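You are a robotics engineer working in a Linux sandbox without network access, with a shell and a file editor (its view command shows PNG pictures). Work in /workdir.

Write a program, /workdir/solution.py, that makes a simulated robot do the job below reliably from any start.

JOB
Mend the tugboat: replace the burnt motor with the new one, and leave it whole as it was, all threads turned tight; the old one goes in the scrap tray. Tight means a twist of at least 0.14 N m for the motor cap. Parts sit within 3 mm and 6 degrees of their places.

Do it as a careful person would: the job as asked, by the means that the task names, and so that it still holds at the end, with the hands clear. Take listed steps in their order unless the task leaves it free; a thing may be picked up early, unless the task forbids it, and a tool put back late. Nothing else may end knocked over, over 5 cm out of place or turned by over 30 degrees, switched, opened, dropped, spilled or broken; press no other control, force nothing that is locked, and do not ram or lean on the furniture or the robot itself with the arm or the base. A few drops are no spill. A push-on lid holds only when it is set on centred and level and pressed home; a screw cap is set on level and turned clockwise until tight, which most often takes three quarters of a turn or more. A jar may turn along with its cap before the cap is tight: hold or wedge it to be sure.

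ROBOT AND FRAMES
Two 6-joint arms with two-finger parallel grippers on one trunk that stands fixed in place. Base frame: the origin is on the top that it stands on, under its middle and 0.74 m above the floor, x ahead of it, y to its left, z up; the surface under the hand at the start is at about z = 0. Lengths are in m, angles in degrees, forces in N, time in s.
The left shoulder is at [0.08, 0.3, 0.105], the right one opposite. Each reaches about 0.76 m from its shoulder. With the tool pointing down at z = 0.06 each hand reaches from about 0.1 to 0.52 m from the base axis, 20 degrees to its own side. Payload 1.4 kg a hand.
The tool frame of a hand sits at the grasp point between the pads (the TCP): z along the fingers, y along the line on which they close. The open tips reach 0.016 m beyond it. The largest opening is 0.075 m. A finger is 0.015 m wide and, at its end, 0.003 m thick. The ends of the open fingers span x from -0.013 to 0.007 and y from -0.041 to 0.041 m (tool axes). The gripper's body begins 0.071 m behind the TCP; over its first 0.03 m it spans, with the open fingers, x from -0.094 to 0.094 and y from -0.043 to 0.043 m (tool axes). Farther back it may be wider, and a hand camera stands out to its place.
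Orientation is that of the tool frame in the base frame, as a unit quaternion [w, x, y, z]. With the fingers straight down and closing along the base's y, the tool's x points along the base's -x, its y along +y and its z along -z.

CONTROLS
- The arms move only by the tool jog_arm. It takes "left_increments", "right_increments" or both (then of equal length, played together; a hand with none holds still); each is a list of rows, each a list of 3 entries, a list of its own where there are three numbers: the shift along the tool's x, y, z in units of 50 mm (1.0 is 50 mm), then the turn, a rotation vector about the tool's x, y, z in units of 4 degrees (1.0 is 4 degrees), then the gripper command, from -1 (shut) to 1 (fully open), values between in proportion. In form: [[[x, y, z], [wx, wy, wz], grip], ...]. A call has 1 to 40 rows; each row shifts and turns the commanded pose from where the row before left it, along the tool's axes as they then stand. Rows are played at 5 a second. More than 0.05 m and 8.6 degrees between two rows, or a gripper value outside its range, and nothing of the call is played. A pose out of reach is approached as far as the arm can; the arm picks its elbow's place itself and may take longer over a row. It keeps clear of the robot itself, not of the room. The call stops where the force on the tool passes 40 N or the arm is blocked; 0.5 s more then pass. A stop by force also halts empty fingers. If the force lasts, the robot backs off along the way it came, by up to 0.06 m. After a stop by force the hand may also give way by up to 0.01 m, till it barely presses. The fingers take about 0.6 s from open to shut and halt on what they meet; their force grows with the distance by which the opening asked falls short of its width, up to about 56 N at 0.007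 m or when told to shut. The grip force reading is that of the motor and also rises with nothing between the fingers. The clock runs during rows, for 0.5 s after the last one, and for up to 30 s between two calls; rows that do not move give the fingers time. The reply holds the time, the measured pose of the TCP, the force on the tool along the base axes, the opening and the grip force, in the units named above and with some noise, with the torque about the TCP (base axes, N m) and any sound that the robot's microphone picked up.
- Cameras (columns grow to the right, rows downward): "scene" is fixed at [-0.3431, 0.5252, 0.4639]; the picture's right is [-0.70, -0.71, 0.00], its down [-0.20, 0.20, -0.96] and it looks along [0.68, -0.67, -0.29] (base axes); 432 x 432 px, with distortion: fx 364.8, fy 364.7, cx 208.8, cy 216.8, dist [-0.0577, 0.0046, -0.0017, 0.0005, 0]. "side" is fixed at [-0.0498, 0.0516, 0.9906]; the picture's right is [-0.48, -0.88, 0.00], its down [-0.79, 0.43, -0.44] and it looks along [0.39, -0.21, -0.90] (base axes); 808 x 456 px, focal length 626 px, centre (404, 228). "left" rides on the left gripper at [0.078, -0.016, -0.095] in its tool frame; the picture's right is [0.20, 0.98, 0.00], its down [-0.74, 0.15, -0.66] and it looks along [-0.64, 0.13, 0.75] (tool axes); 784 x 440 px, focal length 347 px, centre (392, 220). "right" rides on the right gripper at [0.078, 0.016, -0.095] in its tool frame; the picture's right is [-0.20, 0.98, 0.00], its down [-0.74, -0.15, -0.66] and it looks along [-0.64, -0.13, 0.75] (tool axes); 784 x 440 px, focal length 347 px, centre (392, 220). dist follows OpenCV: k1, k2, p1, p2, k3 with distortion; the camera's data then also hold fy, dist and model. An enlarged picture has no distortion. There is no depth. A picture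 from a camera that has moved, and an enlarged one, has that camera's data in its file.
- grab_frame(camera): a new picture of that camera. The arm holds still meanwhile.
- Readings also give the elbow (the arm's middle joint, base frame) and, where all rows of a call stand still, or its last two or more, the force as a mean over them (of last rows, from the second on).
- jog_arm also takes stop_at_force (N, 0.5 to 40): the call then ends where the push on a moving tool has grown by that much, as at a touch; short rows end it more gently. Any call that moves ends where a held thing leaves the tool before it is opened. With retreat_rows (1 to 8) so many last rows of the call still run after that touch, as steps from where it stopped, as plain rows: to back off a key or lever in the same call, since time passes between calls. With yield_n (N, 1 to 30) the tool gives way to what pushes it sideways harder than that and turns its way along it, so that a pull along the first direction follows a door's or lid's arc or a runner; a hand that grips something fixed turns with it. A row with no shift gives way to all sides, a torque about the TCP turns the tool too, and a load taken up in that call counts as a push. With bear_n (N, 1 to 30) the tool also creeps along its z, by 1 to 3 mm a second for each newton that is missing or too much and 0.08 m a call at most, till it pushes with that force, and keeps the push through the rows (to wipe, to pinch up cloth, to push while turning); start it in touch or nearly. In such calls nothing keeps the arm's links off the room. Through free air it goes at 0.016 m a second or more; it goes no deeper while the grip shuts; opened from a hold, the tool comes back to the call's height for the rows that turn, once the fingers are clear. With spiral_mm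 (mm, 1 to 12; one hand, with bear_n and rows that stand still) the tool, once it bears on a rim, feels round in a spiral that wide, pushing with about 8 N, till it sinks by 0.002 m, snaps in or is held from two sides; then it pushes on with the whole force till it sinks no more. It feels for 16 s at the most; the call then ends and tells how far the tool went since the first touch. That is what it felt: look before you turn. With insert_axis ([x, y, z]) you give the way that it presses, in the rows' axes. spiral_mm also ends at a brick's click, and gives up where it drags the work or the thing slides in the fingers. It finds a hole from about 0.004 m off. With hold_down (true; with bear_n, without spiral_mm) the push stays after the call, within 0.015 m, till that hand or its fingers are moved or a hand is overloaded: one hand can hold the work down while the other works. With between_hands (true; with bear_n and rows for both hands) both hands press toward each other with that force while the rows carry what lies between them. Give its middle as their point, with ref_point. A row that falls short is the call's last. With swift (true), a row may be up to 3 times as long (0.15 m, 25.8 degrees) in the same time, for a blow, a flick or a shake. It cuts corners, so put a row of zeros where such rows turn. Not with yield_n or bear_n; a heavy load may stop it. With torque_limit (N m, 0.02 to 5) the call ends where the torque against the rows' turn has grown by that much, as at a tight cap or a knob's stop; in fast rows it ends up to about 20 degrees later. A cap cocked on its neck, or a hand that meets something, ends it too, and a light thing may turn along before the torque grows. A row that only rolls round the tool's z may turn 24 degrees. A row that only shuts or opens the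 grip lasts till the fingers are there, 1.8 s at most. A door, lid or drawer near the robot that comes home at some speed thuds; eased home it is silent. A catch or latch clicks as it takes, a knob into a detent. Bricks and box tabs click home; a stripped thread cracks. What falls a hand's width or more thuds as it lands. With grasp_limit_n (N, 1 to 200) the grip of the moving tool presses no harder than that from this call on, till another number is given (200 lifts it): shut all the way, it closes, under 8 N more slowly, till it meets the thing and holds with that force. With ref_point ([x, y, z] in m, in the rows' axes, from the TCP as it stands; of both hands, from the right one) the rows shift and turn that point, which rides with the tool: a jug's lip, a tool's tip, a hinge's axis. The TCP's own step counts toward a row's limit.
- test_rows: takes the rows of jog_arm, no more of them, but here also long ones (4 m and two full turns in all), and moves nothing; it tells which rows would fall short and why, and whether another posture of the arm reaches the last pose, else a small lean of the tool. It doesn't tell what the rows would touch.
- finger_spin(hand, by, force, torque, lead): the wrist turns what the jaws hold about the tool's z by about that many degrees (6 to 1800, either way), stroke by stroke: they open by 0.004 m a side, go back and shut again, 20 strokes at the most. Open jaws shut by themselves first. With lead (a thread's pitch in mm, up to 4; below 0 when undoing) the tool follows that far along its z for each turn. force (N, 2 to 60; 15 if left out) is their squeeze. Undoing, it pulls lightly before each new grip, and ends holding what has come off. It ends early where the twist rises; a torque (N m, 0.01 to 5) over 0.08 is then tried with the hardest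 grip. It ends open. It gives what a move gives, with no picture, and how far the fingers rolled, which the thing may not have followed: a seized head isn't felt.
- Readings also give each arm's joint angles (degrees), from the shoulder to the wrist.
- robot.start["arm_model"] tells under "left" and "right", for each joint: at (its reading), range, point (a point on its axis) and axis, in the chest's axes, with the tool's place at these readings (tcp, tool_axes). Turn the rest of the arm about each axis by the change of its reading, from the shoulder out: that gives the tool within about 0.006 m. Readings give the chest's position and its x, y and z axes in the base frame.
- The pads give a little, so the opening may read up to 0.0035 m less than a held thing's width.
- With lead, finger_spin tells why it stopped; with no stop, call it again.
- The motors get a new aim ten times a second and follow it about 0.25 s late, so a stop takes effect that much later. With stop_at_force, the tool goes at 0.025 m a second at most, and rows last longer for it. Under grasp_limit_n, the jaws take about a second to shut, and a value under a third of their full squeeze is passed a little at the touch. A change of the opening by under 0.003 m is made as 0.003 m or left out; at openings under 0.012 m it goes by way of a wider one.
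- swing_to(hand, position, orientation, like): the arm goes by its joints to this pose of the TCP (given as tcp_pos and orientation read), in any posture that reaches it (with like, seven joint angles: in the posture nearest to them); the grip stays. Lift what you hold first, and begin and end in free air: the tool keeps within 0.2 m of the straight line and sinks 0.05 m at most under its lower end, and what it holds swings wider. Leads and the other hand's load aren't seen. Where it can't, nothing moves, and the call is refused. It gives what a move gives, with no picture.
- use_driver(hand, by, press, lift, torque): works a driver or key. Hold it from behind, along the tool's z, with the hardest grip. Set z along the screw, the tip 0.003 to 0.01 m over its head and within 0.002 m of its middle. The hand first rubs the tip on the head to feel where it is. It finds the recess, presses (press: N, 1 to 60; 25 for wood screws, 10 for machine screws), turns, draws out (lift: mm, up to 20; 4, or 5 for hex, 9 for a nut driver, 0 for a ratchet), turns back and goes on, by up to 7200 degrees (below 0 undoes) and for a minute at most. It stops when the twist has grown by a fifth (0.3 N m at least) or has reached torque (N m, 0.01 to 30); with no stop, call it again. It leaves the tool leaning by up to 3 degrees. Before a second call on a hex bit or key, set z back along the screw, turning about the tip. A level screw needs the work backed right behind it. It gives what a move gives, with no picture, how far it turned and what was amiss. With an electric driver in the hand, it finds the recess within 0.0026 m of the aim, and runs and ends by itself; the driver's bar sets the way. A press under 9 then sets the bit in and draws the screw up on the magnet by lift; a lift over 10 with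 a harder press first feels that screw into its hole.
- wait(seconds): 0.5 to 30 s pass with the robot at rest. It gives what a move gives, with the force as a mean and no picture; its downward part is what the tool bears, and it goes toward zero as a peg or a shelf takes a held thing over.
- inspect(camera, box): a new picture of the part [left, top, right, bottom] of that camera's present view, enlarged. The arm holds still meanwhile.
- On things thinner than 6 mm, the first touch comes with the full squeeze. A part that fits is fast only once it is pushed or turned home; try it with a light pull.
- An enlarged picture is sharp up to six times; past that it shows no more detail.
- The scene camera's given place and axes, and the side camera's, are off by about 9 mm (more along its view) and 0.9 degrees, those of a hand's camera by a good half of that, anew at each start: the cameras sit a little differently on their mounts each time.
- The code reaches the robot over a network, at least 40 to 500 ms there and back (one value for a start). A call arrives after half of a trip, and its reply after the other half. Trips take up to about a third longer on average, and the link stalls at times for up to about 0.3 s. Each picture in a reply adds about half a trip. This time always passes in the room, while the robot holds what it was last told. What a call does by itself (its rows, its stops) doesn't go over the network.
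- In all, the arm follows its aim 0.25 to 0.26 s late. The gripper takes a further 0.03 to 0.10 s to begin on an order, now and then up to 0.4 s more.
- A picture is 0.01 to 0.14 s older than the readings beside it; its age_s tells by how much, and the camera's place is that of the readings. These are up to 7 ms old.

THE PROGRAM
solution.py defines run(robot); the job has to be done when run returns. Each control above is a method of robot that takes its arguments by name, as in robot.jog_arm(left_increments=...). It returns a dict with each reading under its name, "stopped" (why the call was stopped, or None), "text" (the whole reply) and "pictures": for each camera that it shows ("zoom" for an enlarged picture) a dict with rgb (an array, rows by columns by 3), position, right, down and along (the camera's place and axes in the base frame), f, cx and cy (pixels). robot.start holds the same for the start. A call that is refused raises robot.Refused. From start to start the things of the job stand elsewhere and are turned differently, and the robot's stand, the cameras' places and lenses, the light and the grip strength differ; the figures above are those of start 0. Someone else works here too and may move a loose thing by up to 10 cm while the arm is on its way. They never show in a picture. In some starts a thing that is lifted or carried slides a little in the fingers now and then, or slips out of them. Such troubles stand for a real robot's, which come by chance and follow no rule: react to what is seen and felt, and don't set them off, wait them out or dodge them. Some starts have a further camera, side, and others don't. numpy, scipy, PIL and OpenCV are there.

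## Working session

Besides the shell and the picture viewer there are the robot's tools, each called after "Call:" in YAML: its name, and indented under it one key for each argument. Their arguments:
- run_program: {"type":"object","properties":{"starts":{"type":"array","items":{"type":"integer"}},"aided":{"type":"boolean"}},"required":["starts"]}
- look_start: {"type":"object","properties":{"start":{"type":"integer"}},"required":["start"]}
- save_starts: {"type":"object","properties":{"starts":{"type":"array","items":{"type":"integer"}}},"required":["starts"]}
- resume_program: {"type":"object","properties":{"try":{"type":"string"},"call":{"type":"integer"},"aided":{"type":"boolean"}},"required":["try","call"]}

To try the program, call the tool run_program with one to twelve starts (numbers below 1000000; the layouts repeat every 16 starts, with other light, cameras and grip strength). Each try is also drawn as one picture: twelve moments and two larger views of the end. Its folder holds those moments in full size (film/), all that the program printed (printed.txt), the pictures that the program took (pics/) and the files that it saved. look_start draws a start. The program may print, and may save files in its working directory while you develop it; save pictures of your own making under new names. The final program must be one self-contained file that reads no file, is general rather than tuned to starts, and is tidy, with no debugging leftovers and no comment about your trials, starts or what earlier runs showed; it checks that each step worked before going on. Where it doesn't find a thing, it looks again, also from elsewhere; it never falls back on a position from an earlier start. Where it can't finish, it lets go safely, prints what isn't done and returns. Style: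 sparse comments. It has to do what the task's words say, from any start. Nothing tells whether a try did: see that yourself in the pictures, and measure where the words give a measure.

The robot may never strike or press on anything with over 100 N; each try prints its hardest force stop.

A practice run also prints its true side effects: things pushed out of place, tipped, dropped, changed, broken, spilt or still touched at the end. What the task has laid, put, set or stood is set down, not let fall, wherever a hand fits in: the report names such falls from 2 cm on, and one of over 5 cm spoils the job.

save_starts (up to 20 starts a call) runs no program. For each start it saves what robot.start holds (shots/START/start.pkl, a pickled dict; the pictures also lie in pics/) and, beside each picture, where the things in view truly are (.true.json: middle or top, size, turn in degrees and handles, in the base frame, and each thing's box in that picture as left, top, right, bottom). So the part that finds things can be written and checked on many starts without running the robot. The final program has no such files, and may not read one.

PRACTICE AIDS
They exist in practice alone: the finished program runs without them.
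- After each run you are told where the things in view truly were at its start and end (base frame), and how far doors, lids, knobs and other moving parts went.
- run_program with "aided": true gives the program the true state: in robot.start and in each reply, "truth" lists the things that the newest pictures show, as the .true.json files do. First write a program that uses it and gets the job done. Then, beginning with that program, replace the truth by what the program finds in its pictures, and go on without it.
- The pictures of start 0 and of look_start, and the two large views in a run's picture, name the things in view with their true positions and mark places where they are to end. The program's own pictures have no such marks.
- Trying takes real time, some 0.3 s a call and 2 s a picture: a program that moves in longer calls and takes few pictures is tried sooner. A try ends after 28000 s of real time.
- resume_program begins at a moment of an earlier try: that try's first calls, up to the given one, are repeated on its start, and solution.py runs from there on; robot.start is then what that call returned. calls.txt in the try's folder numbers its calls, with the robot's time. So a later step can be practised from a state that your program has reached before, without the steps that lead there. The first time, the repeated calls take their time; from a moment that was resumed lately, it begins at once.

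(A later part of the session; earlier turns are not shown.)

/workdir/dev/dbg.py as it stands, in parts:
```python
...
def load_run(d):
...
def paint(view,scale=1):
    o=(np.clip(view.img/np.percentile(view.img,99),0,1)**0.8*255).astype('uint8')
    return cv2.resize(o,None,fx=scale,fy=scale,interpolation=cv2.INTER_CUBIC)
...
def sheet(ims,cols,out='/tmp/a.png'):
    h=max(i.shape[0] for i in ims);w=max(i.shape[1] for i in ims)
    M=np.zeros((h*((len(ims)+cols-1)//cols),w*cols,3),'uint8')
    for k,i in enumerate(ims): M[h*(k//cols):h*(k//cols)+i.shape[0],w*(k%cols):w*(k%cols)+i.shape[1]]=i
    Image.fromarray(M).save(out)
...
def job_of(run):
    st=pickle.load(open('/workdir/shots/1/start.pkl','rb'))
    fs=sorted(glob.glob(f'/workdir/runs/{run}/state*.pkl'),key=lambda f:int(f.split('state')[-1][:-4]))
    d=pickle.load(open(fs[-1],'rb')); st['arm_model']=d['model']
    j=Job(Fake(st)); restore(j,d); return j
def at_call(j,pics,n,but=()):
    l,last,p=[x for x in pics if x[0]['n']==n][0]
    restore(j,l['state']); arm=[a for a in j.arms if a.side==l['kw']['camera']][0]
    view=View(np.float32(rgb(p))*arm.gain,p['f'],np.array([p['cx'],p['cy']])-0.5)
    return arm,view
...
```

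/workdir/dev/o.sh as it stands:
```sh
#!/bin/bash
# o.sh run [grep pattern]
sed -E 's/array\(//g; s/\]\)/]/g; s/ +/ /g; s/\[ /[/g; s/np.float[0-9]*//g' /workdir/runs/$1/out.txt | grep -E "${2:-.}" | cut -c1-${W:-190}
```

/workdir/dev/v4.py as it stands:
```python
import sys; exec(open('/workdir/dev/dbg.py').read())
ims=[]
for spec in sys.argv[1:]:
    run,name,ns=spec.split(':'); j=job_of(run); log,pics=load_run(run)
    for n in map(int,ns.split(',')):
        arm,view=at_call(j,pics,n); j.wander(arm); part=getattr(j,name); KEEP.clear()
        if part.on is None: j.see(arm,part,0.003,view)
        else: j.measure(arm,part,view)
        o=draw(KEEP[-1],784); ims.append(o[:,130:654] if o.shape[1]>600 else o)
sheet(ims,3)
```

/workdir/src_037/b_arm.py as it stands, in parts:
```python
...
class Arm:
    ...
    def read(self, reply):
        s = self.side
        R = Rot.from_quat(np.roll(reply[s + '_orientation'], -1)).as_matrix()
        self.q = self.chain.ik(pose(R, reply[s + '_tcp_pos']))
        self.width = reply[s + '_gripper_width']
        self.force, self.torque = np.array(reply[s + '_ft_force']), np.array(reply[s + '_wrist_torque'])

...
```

Call:
run_program:
  starts: [5,15,19,22]
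  aided: true

```text
start 5: the program ran to its end; ended at 143 s after 66 calls; force stops 0; side effects: none; picture: runs/038_start5/film.png
truly, at the start (base frame, m): new motor middle [0.116, 0.103, 0.018], turned 30.0 degrees; boat cabin middle [0.347, 0.04, 0.08], turned -90.0 degrees; scrap tray top [0.277, -0.145, 0.004], turned -90.0 degrees; push pin middle [0.407, 0.431, 0.017], turned -90.0 degrees; drive link middle [0.374, 0.432, 0.017], turned -90.0 degrees; link stand middle [0.387, 0.458, 0.009], turned -90.0 degrees; drive motor middle [0.294, 0.43, 0.008], turned -94.0 degrees; push pin middle [0.407, 0.485, 0.017], turned -90.0 degrees; leaflet middle [0.536, 0.119, 0.133], turned -81.0 degrees; drive link middle [0.374, 0.486, 0.017], turned -90.0 degrees; scrap tray middle [0.277, -0.145, 0.011], turned -90.0 degrees; motor stand middle [0.227, 0.2, 0.006], turned -90.0 degrees; drive cover middle [0.217, 0.39, 0.006], turned -87.0 degrees; drive motor middle [0.294, 0.49, 0.008], turned -84.0 degrees; drive cover middle [0.217, 0.48, 0.006], turned -94.0 degrees; leaflet middle [0.581, 0.63, 0.133], turned -90.0 degrees
truly, at the end (base frame, m): new motor middle [0.116, 0.103, 0.018], turned 30.0 degrees; boat cabin middle [0.347, 0.04, 0.08], turned -90.0 degrees; scrap tray top [0.277, -0.145, 0.004], turned -90.0 degrees; drive cover middle [0.217, 0.39, 0.006], turned -87.0 degrees; motor stand middle [0.227, 0.2, 0.006], turned -90.0 degrees; drive motor middle [0.294, 0.43, 0.008], turned -94.0 degrees; scrap tray middle [0.277, -0.145, 0.011], turned -90.0 degrees; drive cover middle [0.217, 0.48, 0.006], turned -94.0 degrees; drive link middle [0.374, 0.432, 0.017], turned -90.0 degrees; drive motor middle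 [0.294, 0.49, 0.008], turned -84.0 degrees; drive link middle [0.374, 0.486, 0.017], turned -90.0 degrees; link stand middle [0.387, 0.458, 0.009], turned -90.0 degrees; leaflet middle [0.536, 0.119, 0.133], turned -81.0 degrees
Trying again: the boat could not be made out.
Trying again: the boat could not be made out.
Trying again: the boat could not be made out.
Trying again: the boat could not be made out.
Trying again: the boat could not be made out.
Trying again: the boat could not be made out.
Trying again: the boat could not be made out.
Trying again: the boat could not be made out.
Trying again: the boat could not be made out.
Trying again: the boat could not be made out.
Stopped: the cabin gave too much trouble. Not done: take the cabin off; take the cap off; put the burnt motor in the tray; put the new motor in; screw the cap on tight; put the cabin back.

start 15: the program ran to its end; ended at 674 s after 357 calls; force stops 0; side effects: none; picture: runs/038_start15/film.png
truly, at the start (base frame, m): new motor middle [0.281, 0.055, 0.018], turned -50.0 degrees; boat cabin middle [0.397, 0.09, 0.08], turned -90.0 degrees; scrap tray top [0.327, -0.095, 0.004], turned -90.0 degrees; motor stand middle [0.277, 0.25, 0.006], turned -90.0 degrees; drive link middle [0.424, 0.482, 0.017], turned -90.0 degrees; push pin middle [0.457, 0.481, 0.017], turned -90.0 degrees; drive motor middle [0.344, 0.48, 0.008], turned -94.0 degrees; drive cover middle [0.267, 0.44, 0.006], turned -87.0 degrees; scrap tray middle [0.327, -0.095, 0.011], turned -90.0 degrees; link stand middle [0.437, 0.508, 0.009], turned -90.0 degrees; drive link middle [0.424, 0.536, 0.017], turned -90.0 degrees; push pin middle [0.457, 0.535, 0.017], turned -90.0 degrees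; drive motor middle [0.344, 0.54, 0.008], turned -84.0 degrees; drive cover middle [0.267, 0.53, 0.006], turned -94.0 degrees; leaflet middle [0.615, -0.048, 0.133], turned -91.0 degrees; leaflet middle [0.631, 0.68, 0.133], turned -90.0 degrees
truly, at the end (base frame, m): new motor middle [0.331, -0.102, 0.022], turned -35.0 degrees; motor cap middle [0.48, 0.248, 0.015], turned 115.0 degrees; boat cabin middle [0.369, 0.271, 0.036], turned -43.0 degrees; burnt motor middle [0.506, 0.141, 0.012], turned -16.0 degrees; scrap tray top [0.327, -0.095, 0.004], turned -90.0 degrees; motor stand middle [0.277, 0.25, 0.006], turned -90.0 degrees; drive cover middle [0.267, 0.44, 0.006], turned -87.0 degrees; drive motor middle [0.344, 0.48, 0.008], turned -94.0 degrees; scrap tray middle [0.327, -0.095, 0.011], turned -90.0 degrees; drive cover middle [0.267, 0.53, 0.006], turned -94.0 degrees; drive link middle [0.424, 0.482, 0.017], turned -90.0 degrees; drive motor middle [0.344, 0.54, 0.008], turned -84.0 degrees; link stand middle [0.437, 0.508, 0.009], turned -90.0 degrees; drive link middle [0.424, 0.536, 0.017], turned -90.0 degrees
Trying again: the cabin slipped out of the fingers.
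Trying again: the cap slipped out of the fingers.
Trying again: the arm was stopped on its way.
Trying again: the burnt motor slipped out of the fingers.
  return _methods._mean(a, axis=axis, dtype=dtype,
  ret = ret.dtype.type(ret / rcount)
Trying again: the burnt motor slipped out of the fingers.
Trying again: the burnt motor is not where it was.
Trying again: the new motor is not where it was.
Trying again: no grasp was found for the new motor.
Trying again: no grasp was found for the new motor.
Trying again: no grasp was found for the new motor.
Trying again: no grasp was found for the new motor.
Trying again: no grasp was found for the new motor.
Trying again: no grasp was found for the new motor.
Trying again: no grasp was found for the new motor.
Trying again: no grasp was found for the new motor.
Trying again: no grasp was found for the new motor.
Stopped: the new motor gave too much trouble. Not done: put the new motor in; screw the cap on tight; put the cabin back.

start 19: the program ran to its end; ended at 1122 s after 627 calls; force stops 0; side effects: none; picture: runs/038_start19/film.png
truly, at the start (base frame, m): new motor middle [0.328, 0.027, 0.018], turned -168.0 degrees; boat cabin middle [0.397, 0.09, 0.08], turned -90.0 degrees; scrap tray top [0.327, -0.095, 0.004], turned -90.0 degrees; motor stand middle [0.277, 0.25, 0.006], turned -90.0 degrees; drive link middle [0.424, 0.482, 0.017], turned -90.0 degrees; push pin middle [0.457, 0.481, 0.017], turned -90.0 degrees; drive motor middle [0.344, 0.48, 0.008], turned -94.0 degrees; scrap tray middle [0.327, -0.095, 0.011], turned -90.0 degrees; link stand middle [0.437, 0.508, 0.009], turned -90.0 degrees; drive link middle [0.424, 0.536, 0.017], turned -90.0 degrees; push pin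 middle [0.457, 0.535, 0.017], turned -90.0 degrees; drive cover middle [0.267, 0.53, 0.006], turned -94.0 degrees; leaflet middle [0.599, 0.0, 0.133], turned -92.0 degrees; leaflet middle [0.631, 0.68, 0.133], turned -90.0 degrees
truly, at the end (base frame, m): new motor middle [0.397, 0.09, 0.063], turned -170.0 degrees; boat cabin middle [0.397, 0.09, 0.08], turned -90.0 degrees; burnt motor middle [0.33, -0.095, 0.022], turned 3.0 degrees; scrap tray top [0.327, -0.095, 0.004], turned -90.0 degrees; motor stand middle [0.277, 0.25, 0.006], turned -90.0 degrees; scrap tray middle [0.327, -0.095, 0.011], turned -90.0 degrees; drive cover middle [0.267, 0.53, 0.006], turned -94.0 degrees; link stand middle [0.437, 0.508, 0.009], turned -90.0 degrees; drive link middle [0.424, 0.536, 0.017], turned -90.0 degrees
Trying again: the cabin slipped out of the fingers.
Trying again: the cap slipped out of the fingers.
Trying again: the burnt motor slipped out of the fingers.
Trying again: the burnt motor slipped out of the fingers.
Trying again: the new motor slipped out of the fingers.
Trying again: the cap slipped out of the fingers.
Trying again: the cap is not where it was.
Trying again: the cabin slipped out of the fingers.
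The tugboat is mended.

start 22: the program ran to its end; ended at 639 s after 315 calls; force stops 0; side effects: tug burnt was dropped, not set down; picture: runs/038_start22/film.png
truly, at the start (base frame, m): new motor middle [0.307, 0.181, 0.018], turned 24.0 degrees; boat cabin middle [0.297, -0.01, 0.08], turned -90.0 degrees; scrap tray top [0.227, -0.195, 0.004], turned -90.0 degrees; push pin middle [0.357, 0.381, 0.017], turned -90.0 degrees; drive link middle [0.324, 0.382, 0.017], turned -90.0 degrees; scrap tray middle [0.227, -0.195, 0.011], turned -90.0 degrees; link stand middle [0.337, 0.408, 0.009], turned -90.0 degrees; push pin middle [0.357, 0.435, 0.017], turned -90.0 degrees; drive link middle [0.324, 0.436, 0.017], turned -90.0 degrees; drive motor middle [0.244, 0.38, 0.008], turned -94.0 degrees; leaflet middle [0.482, -0.136, 0.133], turned -100.0 degrees; drive cover middle [0.167, 0.34, 0.006], turned -87.0 degrees; motor stand middle [0.177, 0.15, 0.006], turned -90.0 degrees; drive cover middle [0.167, 0.43, 0.006], turned -94.0 degrees; leaflet middle [0.531, 0.58, 0.133], turned -90.0 degrees
truly, at the end (base frame, m): new motor middle [0.307, 0.181, 0.018], turned 24.0 degrees; motor cap middle [0.148, 0.071, 0.015], turned -55.0 degrees; boat cabin middle [0.162, -0.081, 0.036], turned -81.0 degrees; burnt motor middle [0.199, -0.015, 0.012], turned -113.0 degrees; scrap tray top [0.227, -0.195, 0.004], turned -90.0 degrees; drive cover middle [0.167, 0.34, 0.006], turned -87.0 degrees; drive motor middle [0.244, 0.38, 0.008], turned -94.0 degrees; scrap tray middle [0.227, -0.195, 0.011], turned -90.0 degrees; drive link middle [0.324, 0.382, 0.017], turned -90.0 degrees; drive cover middle [0.167, 0.43, 0.006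], turned -94.0 degrees; push pin middle [0.357, 0.381, 0.017], turned -90.0 degrees; motor stand middle [0.177, 0.15, 0.006], turned -90.0 degrees; link stand middle [0.337, 0.408, 0.009], turned -90.0 degrees; leaflet middle [0.482, -0.136, 0.133], turned -100.0 degrees; leaflet middle [0.531, 0.58, 0.133], turned -90.0 degrees
Trying again: the cabin slipped out of the fingers.
Trying again: the cap slipped out of the fingers.
Trying again: the burnt motor slipped out of the fingers.
Trying again: the burnt motor is not where it was.
Trying again: the burnt motor is not where it was.
Trying again: the burnt motor is not where it was.
Trying again: the burnt motor is not where it was.
Trying again: the burnt motor is not where it was.
Trying again: the burnt motor is not where it was.
Trying again: the burnt motor is not where it was.
Trying again: the burnt motor is not where it was.
Trying again: the burnt motor is not where it was.
Stopped: the burnt motor gave too much trouble. Not done: put the burnt motor in the tray; put the new motor in; screw the cap on tight; put the cabin back.
```

```bash
cd /workdir; W=170 dev/o.sh 038_start5 | head -60
```

```text
[0] STEP find the boat, the tray and the new motor
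[0] real 0 cpu 1
[8] eye right 0.8 155 [-1.66 1.35 0.85 -1.1 -3.18 0.89]
[8] search boat [(0.22, [336., 42.]), (0.05, [257., -139.]), (0.04, [467., -45.])]
[8] try boat 0.92 328
[8] see boat 0.92 328 [-3.2 -1.7 -10.5 -58.2 4.3 10.1]
[8] see boat 0.91 215 [-0. -0. 0.3 0.3 2. 0.1]
[8] search tray [(0.32, [281., -144.])]
[9] try tray 0.89 221
[9] see tray 0.89 221 [0.8 0.8 1.9 2.1 3.4 30.1]
[9] search new motor [(0.23, [323., -121.]), (0.22, [111., 102.]), (0.2, [284., -95.]), (0.2, [77., 189.]), (0.19, [41., 189.]), (0.18, [309., -196.]), (0.18, [-33., 61.]
[10] try new motor 0.23 28
[11] try new motor 0.87 186
[11] see new motor 0.87 186 [-0.3 -1. 0.5 -14.6 -5.1 0.2]
[14] eye left 0.79 151 [-9.84 -3.85 1.81 3.43 -0.59 -2.49]
[14] see boat 0.92 261 [18.5 -5.8 -4.7 1.9 8.2 -124.8]
[14] clutter [[[-194.0, -138.0], [-126.0, -138.0], [-126.0, -102.0], [-194.0, -102.0]]]
[14] leaflet [-12.07 98.26] [-0.4 0.4]
[14] STEP take the cabin off
[14] real 31 cpu 8
[14] choose cabin left 0 0 0.9 0.6 120
[18] unseen boat 0.47 79
[18] PRINT Trying again: the boat could not be made out.
[20] choose cabin left 0 0 0.9 0.6 120
[23] unseen boat 0.37 67
[23] PRINT Trying again: the boat could not be made out.
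[25] choose cabin left 0 0 0.9 0.6 120
[28] unseen boat 0.46 76
[28] PRINT Trying again: the boat could not be made out.
[30] choose cabin left 0 0 0.9 0.6 120
[33] unseen boat 0.37 71
[33] PRINT Trying again: the boat could not be made out.
[35] choose cabin left 0 0 0.9 0.6 120
[38] unseen boat 0.43 66
[38] PRINT Trying again: the boat could not be made out.
[40] choose cabin left 0 0 0.9 0.6 120
[43] unseen boat 0.39 67
[43] PRINT Trying again: the boat could not be made out.
[45] choose cabin left 0 0 0.9 0.6 120
[48] unseen boat 0.48 74
[48] PRINT Trying again: the boat could not be made out.
[50] choose cabin left 0 0 0.9 0.6 120
[53] unseen boat 0.4 68
[53] PRINT Trying again: the boat could not be made out.
[55] choose cabin left 0 0 0.9 0.6 120
[58] unseen boat 0.47 68
[58] PRINT Trying again: the boat could not be made out.
[60] choose cabin left 0 0 0.9 0.6 120
[63] unseen boat 0.38 58
[63] PRINT Trying again: the boat could not be made out.
[65] PRINT Stopped: the cabin gave too much trouble. Not done: take the cabin off; take the cap off; put the burnt motor in the tray; put the new motor in; screw the cap 
[66] miss [0.46 0.35 -0.06 1.53 -0.24 0.04]
[66] real 101 cpu 20
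```

```bash
cd /workdir; for s in 15 19 22; do echo == $s; W=220 dev/o.sh 038_start$s "DROP|FOUND|seat\?|try |PRINT|robot:" | uniq -f1 | head -40; done
```

```text
== 15
[8] try boat 0.89 249
[9] try tray 0.76 190
[10] try new motor 0.86 169
[28] robot: heard: pop
[28] DROP ('cabin', True)
[30] PRINT Trying again: the cabin slipped out of the fingers.
[35] seat? cabin 0.95 278 [0. -0. 0. -1. 8. 0.]
[35] FOUND cabin ([392.69, 82.98, 80.46], 0.0, True) TRUE (35, [0.397, 0.09, 0.081], 0)
[150] DROP ('cap', True)
[152] PRINT Trying again: the cap slipped out of the fingers.
[154] robot: left hand out of reach, approached as far as the arm can: row 6 (row 6: joint 4 at its end (1 is at the shoulder); short by 0.009 m and 2.0 degrees)
[157] seat? cap 0.71 148 [0. -1. 8. -7. -9. -34.]
[157] FOUND cap ([390.69, 83.41, 78.54], 1.0, True) TRUE (157, [0.397, 0.09, 0.077], 0)
[178] robot: stopped in row 22 (left hand): the held thing left the tool; the commanded pose is now the measured one
[178] PRINT Trying again: the arm was stopped on its way.
[222] DROP ('burnt motor', True)
[224] PRINT Trying again: the burnt motor slipped out of the fingers.
[229] try burnt motor 0.18 28
[230] try burnt motor 0.54 67
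[231] try burnt motor 0.58 73
[232] seat? burnt motor 0.41 60 [2. -8. 2. -67. -39. 0.]
[235] try burnt motor 0.6 70
[236] try burnt motor 0.42 25
[237] try burnt motor 0.95 60
[238] seat? burnt motor 0.58 55 [-0. -7. -4. -22. 2. 18.]
[241] try burnt motor 0.22 27
[242] try burnt motor 0.23 28
[243] try burnt motor 0.25 28
[244] seat? burnt motor 0.0 0 [-0. 0. -0. -0. 0. 0.]
[247] try burnt motor 0.32 61
[248] try burnt motor 0.63 66
[249] try burnt motor 0.31 55
[250] seat? burnt motor 0.0 0 [-0. -0. 0. -0. -0. 0.]
[253] try burnt motor 0.7 50
[254] try burnt motor 0.34 42
[255] try burnt motor 0.25 26
[256] seat? burnt motor 0.53 51 [-1. -4. 1. -25. -17. 60.]
[259] try burnt motor 0.36 44
[260] try burnt motor 0.36 62
[261] try burnt motor 0.22 43
== 19
[8] try boat 0.85 220
[12] try tray 0.91 149
[13] try new motor 0.93 192
[34] robot: heard: pop
[34] DROP ('cabin', True)
[36] PRINT Trying again: the cabin slipped out of the fingers.
[41] seat? cabin 0.97 294 [0. 0. -0. -4. 8. 9.]
[41] FOUND cabin ([393.72, 88.22, 79.54], 1.0, True) TRUE (41, [0.397, 0.09, 0.081], 0)
[153] DROP ('cap', True)
[155] PRINT Trying again: the cap slipped out of the fingers.
[157] robot: left hand out of reach, approached as far as the arm can: row 6 (row 6: joint 4 at its end (1 is at the shoulder); short by 0.007 m and 2.0 degrees)
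[160] seat? cap 0.9 95 [0. -1. 7. -24. 4. -74.]
[160] FOUND cap ([391.99, 89.54, 77.35], 1.0, True) TRUE (160, [0.397, 0.09, 0.077], 0)
[215] DROP ('burnt motor', True)
[217] PRINT Trying again: the burnt motor slipped out of the fingers.
[222] try burnt motor 0.6 47
[223] try burnt motor 0.82 42
[224] try burnt motor 0.4 40
[225] seat? burnt motor 0.83 167 [-11. -15. 28. -632. 1121. 751.]
[225] FOUND burnt motor ([390.92, 91.49, 79.06], 72.0, True) TRUE (225, [0.397, 0.09, 0.074], 71)
[262] DROP ('burnt motor', False)
[264] PRINT Trying again: the burnt motor slipped out of the fingers.
[269] try burnt motor 0.76 156
[269] FOUND burnt motor ([321.66, 296.05, 12.8 ], 90.0, False) TRUE (269, [0.326, 0.296, 0.012], 90)
[305] DROP ('new motor', False)
[307] PRINT Trying again: the new motor slipped out of the fingers.
[312] try new motor 0.85 213
[312] FOUND new motor ([321.01, 27.71, 17.01], 0.0, False) TRUE (312, [0.327, 0.029, 0.018], 0)
[359] DROP ('cap', False)
[361] PRINT Trying again: the cap slipped out of the fingers.
[366] try cap 0.87 163
[366] FOUND cap ([243.87, 171.49, 14.44], 0.0, False) TRUE (366, [0.249, 0.171, 0.015], 0)
[369] PRINT Trying again: the cap is not where it was.
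[374] try cap 0.71 137
[374] FOUND cap ([190.26, 203.06, 14.19], 1.0, False) TRUE (374, [0.196, 0.202, 0.015], 0)
[579] DROP ('cabin', False)
[581] PRINT Trying again: the cabin slipped out of the fingers.
[586] try cabin 0.96 313
[586] FOUND cabin ([439.31, 274.48, 35.64], 0.0, False) TRUE (586, [0.442, 0.275, 0.036], 0)
[621] robot: heard: snap
== 22
[8] try boat 0.92 435
[9] try tray 0.87 217
[10] try new motor 0.47 96
[11] try new motor 0.51 97
[12] try new motor 0.42 69
[16] try new motor 0.96 182
[31] robot: heard: pop
[31] DROP ('cabin', True)
[33] PRINT Trying again: the cabin slipped out of the fingers.
[38] seat? cabin 0.95 291 [1. 0. -0. -2. 5. 1.]
[38] FOUND cabin ([308.44, -11.82, 79.76], 0.0, True) TRUE (38, [0.297, -0.01, 0.081], 0)
[135] DROP ('cap', True)
[137] PRINT Trying again: the cap slipped out of the fingers.
[139] robot: left hand out of reach, approached as far as the arm can: row 6 (row 6: joint 4 at its end (1 is at the shoulder); short by 0.008 m and 2.0 degrees)
[142] seat? cap 0.82 156 [-0. -0. 5. -5. -7. 54.]
[142] FOUND cap ([307.47, -11.02, 75.62], 0.0, True) TRUE (142, [0.297, -0.01, 0.077], 0)
[189] DROP ('burnt motor', True)
[191] PRINT Trying again: the burnt motor slipped out of the fingers.
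[196] try burnt motor 0.64 130
[197] try burnt motor 0.66 133
[198] try burnt motor 0.52 39
[199] seat? burnt motor 0.55 67 [2. -4. -0. -41. -72. -60.]
[202] try burnt motor 0.7 126
[203] try burnt motor 0.47 17
[204] try burnt motor 0.7 49
[205] seat? burnt motor 0.56 65 [0. -5. -6. -9. -3. 13.]
[208] try burnt motor 0.38 15
[209] try burnt motor 0.37 49
[210] try burnt motor 0.44 43
[211] seat? burnt motor 0.0 0 [0. -0. -0. 0. 0. -0.]
[214] try burnt motor 0.54 45
[215] try burnt motor 0.55 51
[216] try burnt motor 0.4 60
[217] seat? burnt motor 0.59 70 [-2. -3. -5. -5. 7. 42.]
[220] try burnt motor 0.78 141
[220] FOUND burnt motor ([209. , -16.33, 12.9 ], 90.0, False) TRUE (220, [0.199, -0.015, 0.012], 90)
[225] PRINT Trying again: the burnt motor is not where it was.
[230] try burnt motor 0.74 149
[230] FOUND burnt motor ([206.56, -16.48, 14.61], 90.0, False) TRUE (230, [0.199, -0.015, 0.012], 90)
[235] PRINT Trying again: the burnt motor is not where it was.
```

```bash
cd /workdir; cat dev/v1.py; python3 dev/v1.py 038_start5 14 18 23 | cut -c1-150
```

```text
import sys; exec(open('/workdir/dev/dbg.py').read())
run=sys.argv[1]; j=job_of(run); log,pics=load_run(run); ims=[]
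for n in map(int,sys.argv[2:]):
    arm,view=at_call(j,pics,n); j.wander(arm)
    fit=j.sight(arm,j.blocked(view,arm,j.boat),j.boat,j.boat.T)
    print(n,fit.share,fit.count,arm.bias,arm.drift)
    o=draw(KEEP[-1]); wire(o,view,[(s,inv(arm.eye)) for s in hand_model(arm.width)[1:]]); ims.append(o)
sheet(ims,2 if len(ims)>1 else 1)
14 0.951310861423221 254 [0. 0. 0. 0. 0. 0.] [0. 0. 0. 0. 0. 0.]
18 0.47619047619047616 80 [ 2.18 -1.68  0.6  -1.66 -0.37 -4.07] [ 0.01 -0.01  0.   -0.01 -0.   -0.01]
23 0.36312849162011174 65 [ 2.18 -1.68  0.6  -1.66 -0.37 -4.07] [ 0.01 -0.01  0.   -0.01 -0.   -0.01]
```

View /tmp/a.png

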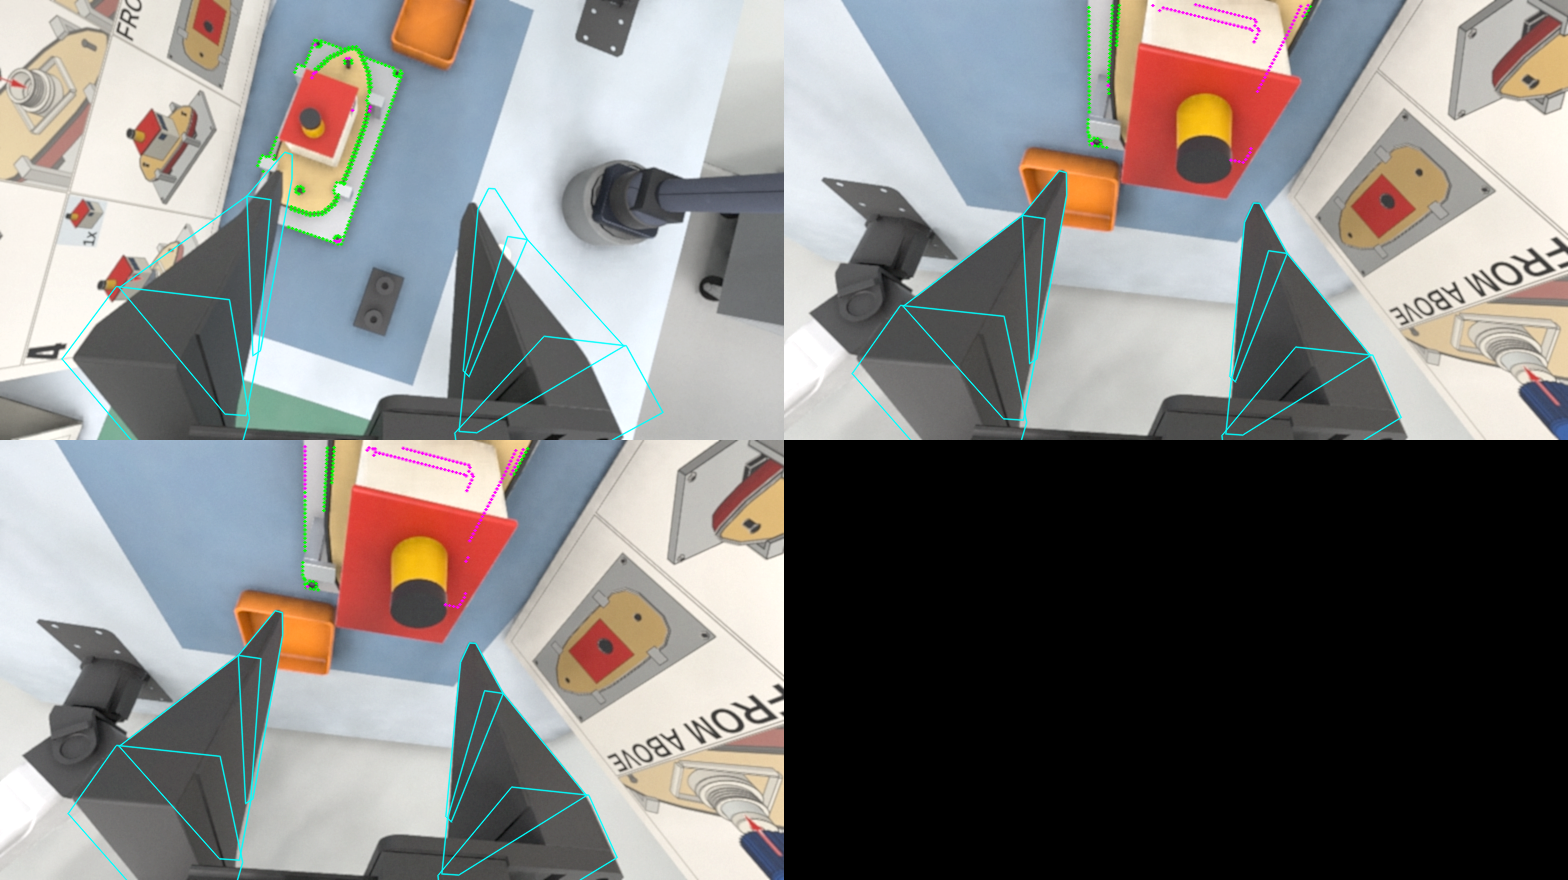

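```bash
cd /workdir; W=160 dev/o.sh 038_start22 | awk -F'[][]' '$2>=220 && $2<=236' | grep -v "see boat"; W=160 dev/o.sh 038_start15 | awk -F'[][]' '$2>=262 && $2<=330' | grep -v "see boat\|seat?\|look\|search"|head -40; python3 dev/v4.py 038_start22:old:225,235 | cut -c1-100; cp /tmp/a.png /tmp/b.png; python3 - <<'E'
exec(open('/workdir/dev/dbg.py').read())
ims=[]
for run,ns in (('038_start22',(196,197,220)),('038_start15',(229,231,237,248,253,254))):
    j=job_of(run); log,pics=load_run(run)
    for n in ns:
        arm,view=at_call(j,pics,n); ims.append(paint(view,0.6))
ims.append(cv2.resize(np.array(Image.open('/tmp/b.png'))[:,:524],None,fx=.6,fy=.6));ims.append(cv2.resize(np.array(Image.open('/tmp/b.png'))[:,524:1048],None,fx=.6,fy=.6))
sheet(ims,3)
E
```

```text
[220] try burnt motor 0.78 141
[220] see burnt motor 0.78 141 [1.4 2.2 0.6 103.8 -2. -0.9]
[220] FOUND burnt motor ([209. , -16.33, 12.9 ], 90.0, False) TRUE (220, [0.199, -0.015, 0.012], 90)
[220] choose burnt motor right 1 19 8.6 0.9 250
[223] see burnt motor 0.8 72 [0.3 -2.5 -1.5 -14.9 -2.4 1.5]
[225] unseen burnt motor 0.36 16
[225] PRINT Trying again: the burnt motor is not where it was.
[227] look [0.21 -0.01 0. ] right 0.22 [36. -4. 102. 76. 57. 81.]
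[229] search burnt motor [(0.24, [192., -7.]), (0.24, [528., 1.]), (0.23, [249., -146.]), (0.22, [481., 28.]), (0.22, [167., -54.]), (0.2, [174., 122.]), (0.17,
[230] try burnt motor 0.74 149
[230] see burnt motor 0.74 149 [4.2 1.9 0.2 100.7 2.4 3.3]
[230] FOUND burnt motor ([206.56, -16.48, 14.61], 90.0, False) TRUE (230, [0.199, -0.015, 0.012], 90)
[230] choose burnt motor right 1 19 8.5 0.8 250
[233] see burnt motor 0.76 76 [-0.2 -0.9 0.4 8.3 -7.4 -0.6]
[235] unseen burnt motor 0.0 0
[235] PRINT Trying again: the burnt motor is not where it was.
[266] try burnt motor 0.46 47
[267] try burnt motor 0.5 51
[268] try burnt motor 0.38 37
[271] unseen boat 0.0 0
[275] unseen boat 0.0 0
[276] try burnt motor 0.74 167
[276] see burnt motor 0.74 167 [2.6 -1.6 0.8 -31.9 5.9 -7.6]
[276] FOUND burnt motor ([500.42, 152.27, 12.21], 90.0, False) TRUE (276, [0.505, 0.152, 0.012], 90)
[276] choose burnt motor left 12 18 11.5 4.0 250
[279] see burnt motor 0.84 137 [-0.3 0.5 -4.7 -0.2 -9.3 1.4]
[281] see burnt motor 0.9 138 [-0.2 0.8 0.9 -2.6 -1.5 1.3]
[281] steer burnt motor [-0.56 -0.36 -3.85] 0.7
[283] see burnt motor 0.84 121 [-0.1 0.7 0.7 4. -3. 0.3]
[283] steer burnt motor [4.98 1.24 -3.86] 0.9
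[285] see burnt motor 0.88 129 [0.1 0.1 -0.3 3.1 -3.9 0.8]
[285] steer burnt motor [0.1 0.28 -2.49] 0.5
[287] see burnt motor 0.88 131 [0. -0.3 -1.1 -2.6 -5.7 -0.6]
[287] steer burnt motor [-2.3 0.16 -2.97] 0.7
[289] see burnt motor 0.85 123 [-0.1 -0. 0.7 5. -0.5 -0.1]
[289] steer burnt motor [-1.81 0.94 -0.92] 0.7
[291] see burnt motor 0.87 125 [0.5 0.1 0.3 -2. -0.6 -1.4]
[291] steer burnt motor [0.67 -1.53 3.74] 0.5
[292] clasp burnt motor 0.0227 0.0242 TRUE 292 [0.505, 0.152, 0.012] 90 [-0.003, 0.027]
[293] DROP ('burnt motor', False)
[295] PRINT Trying again: the burnt motor slipped out of the fingers.
[297] miss [0. -0.65 -2.55 3.89 0. 0. ]
[300] try burnt motor 0.84 117
[300] see burnt motor 0.84 117 [-2.2 0.4 0.7 -27.7 3.2 4.9]
[300] FOUND burnt motor ([503.17, 136.32, 11.26], 90.0, False) TRUE (300, [0.505, 0.142, 0.012], 90)
[300] choose burnt motor left 22 20 17.5 10.0 250
[303] see burnt motor 0.85 131 [0. -0.4 0.5 8.9 0.3 -0.6]
[305] see burnt motor 0.85 112 [0.2 -0.1 0.1 1.7 0.4 -0.5]
[305] steer burnt motor [-2.17 -0.33 -2.73] 0.5
[307] unseen burnt motor 0.94 31
[307] PRINT Trying again: the burnt motor is not where it was.
[309] miss [0. -1.81 0.1 -0.02 0. 0. ]
[310] miss [-0.28 1.84 -1.08 0.65 -0.5 -0.18]
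[312] try burnt motor 0.94 77
[312] see burnt motor 0.94 77 [2.3 3.4 0.6 -2. 5.8 0.2]
[312] FOUND burnt motor ([276.95, 52.92, 17.91], 0.0, False) TRUE (312, [0.506, 0.141, 0.012], 90)
unseen burnt motor 0.39 18
unseen burnt motor 0.93 13
```

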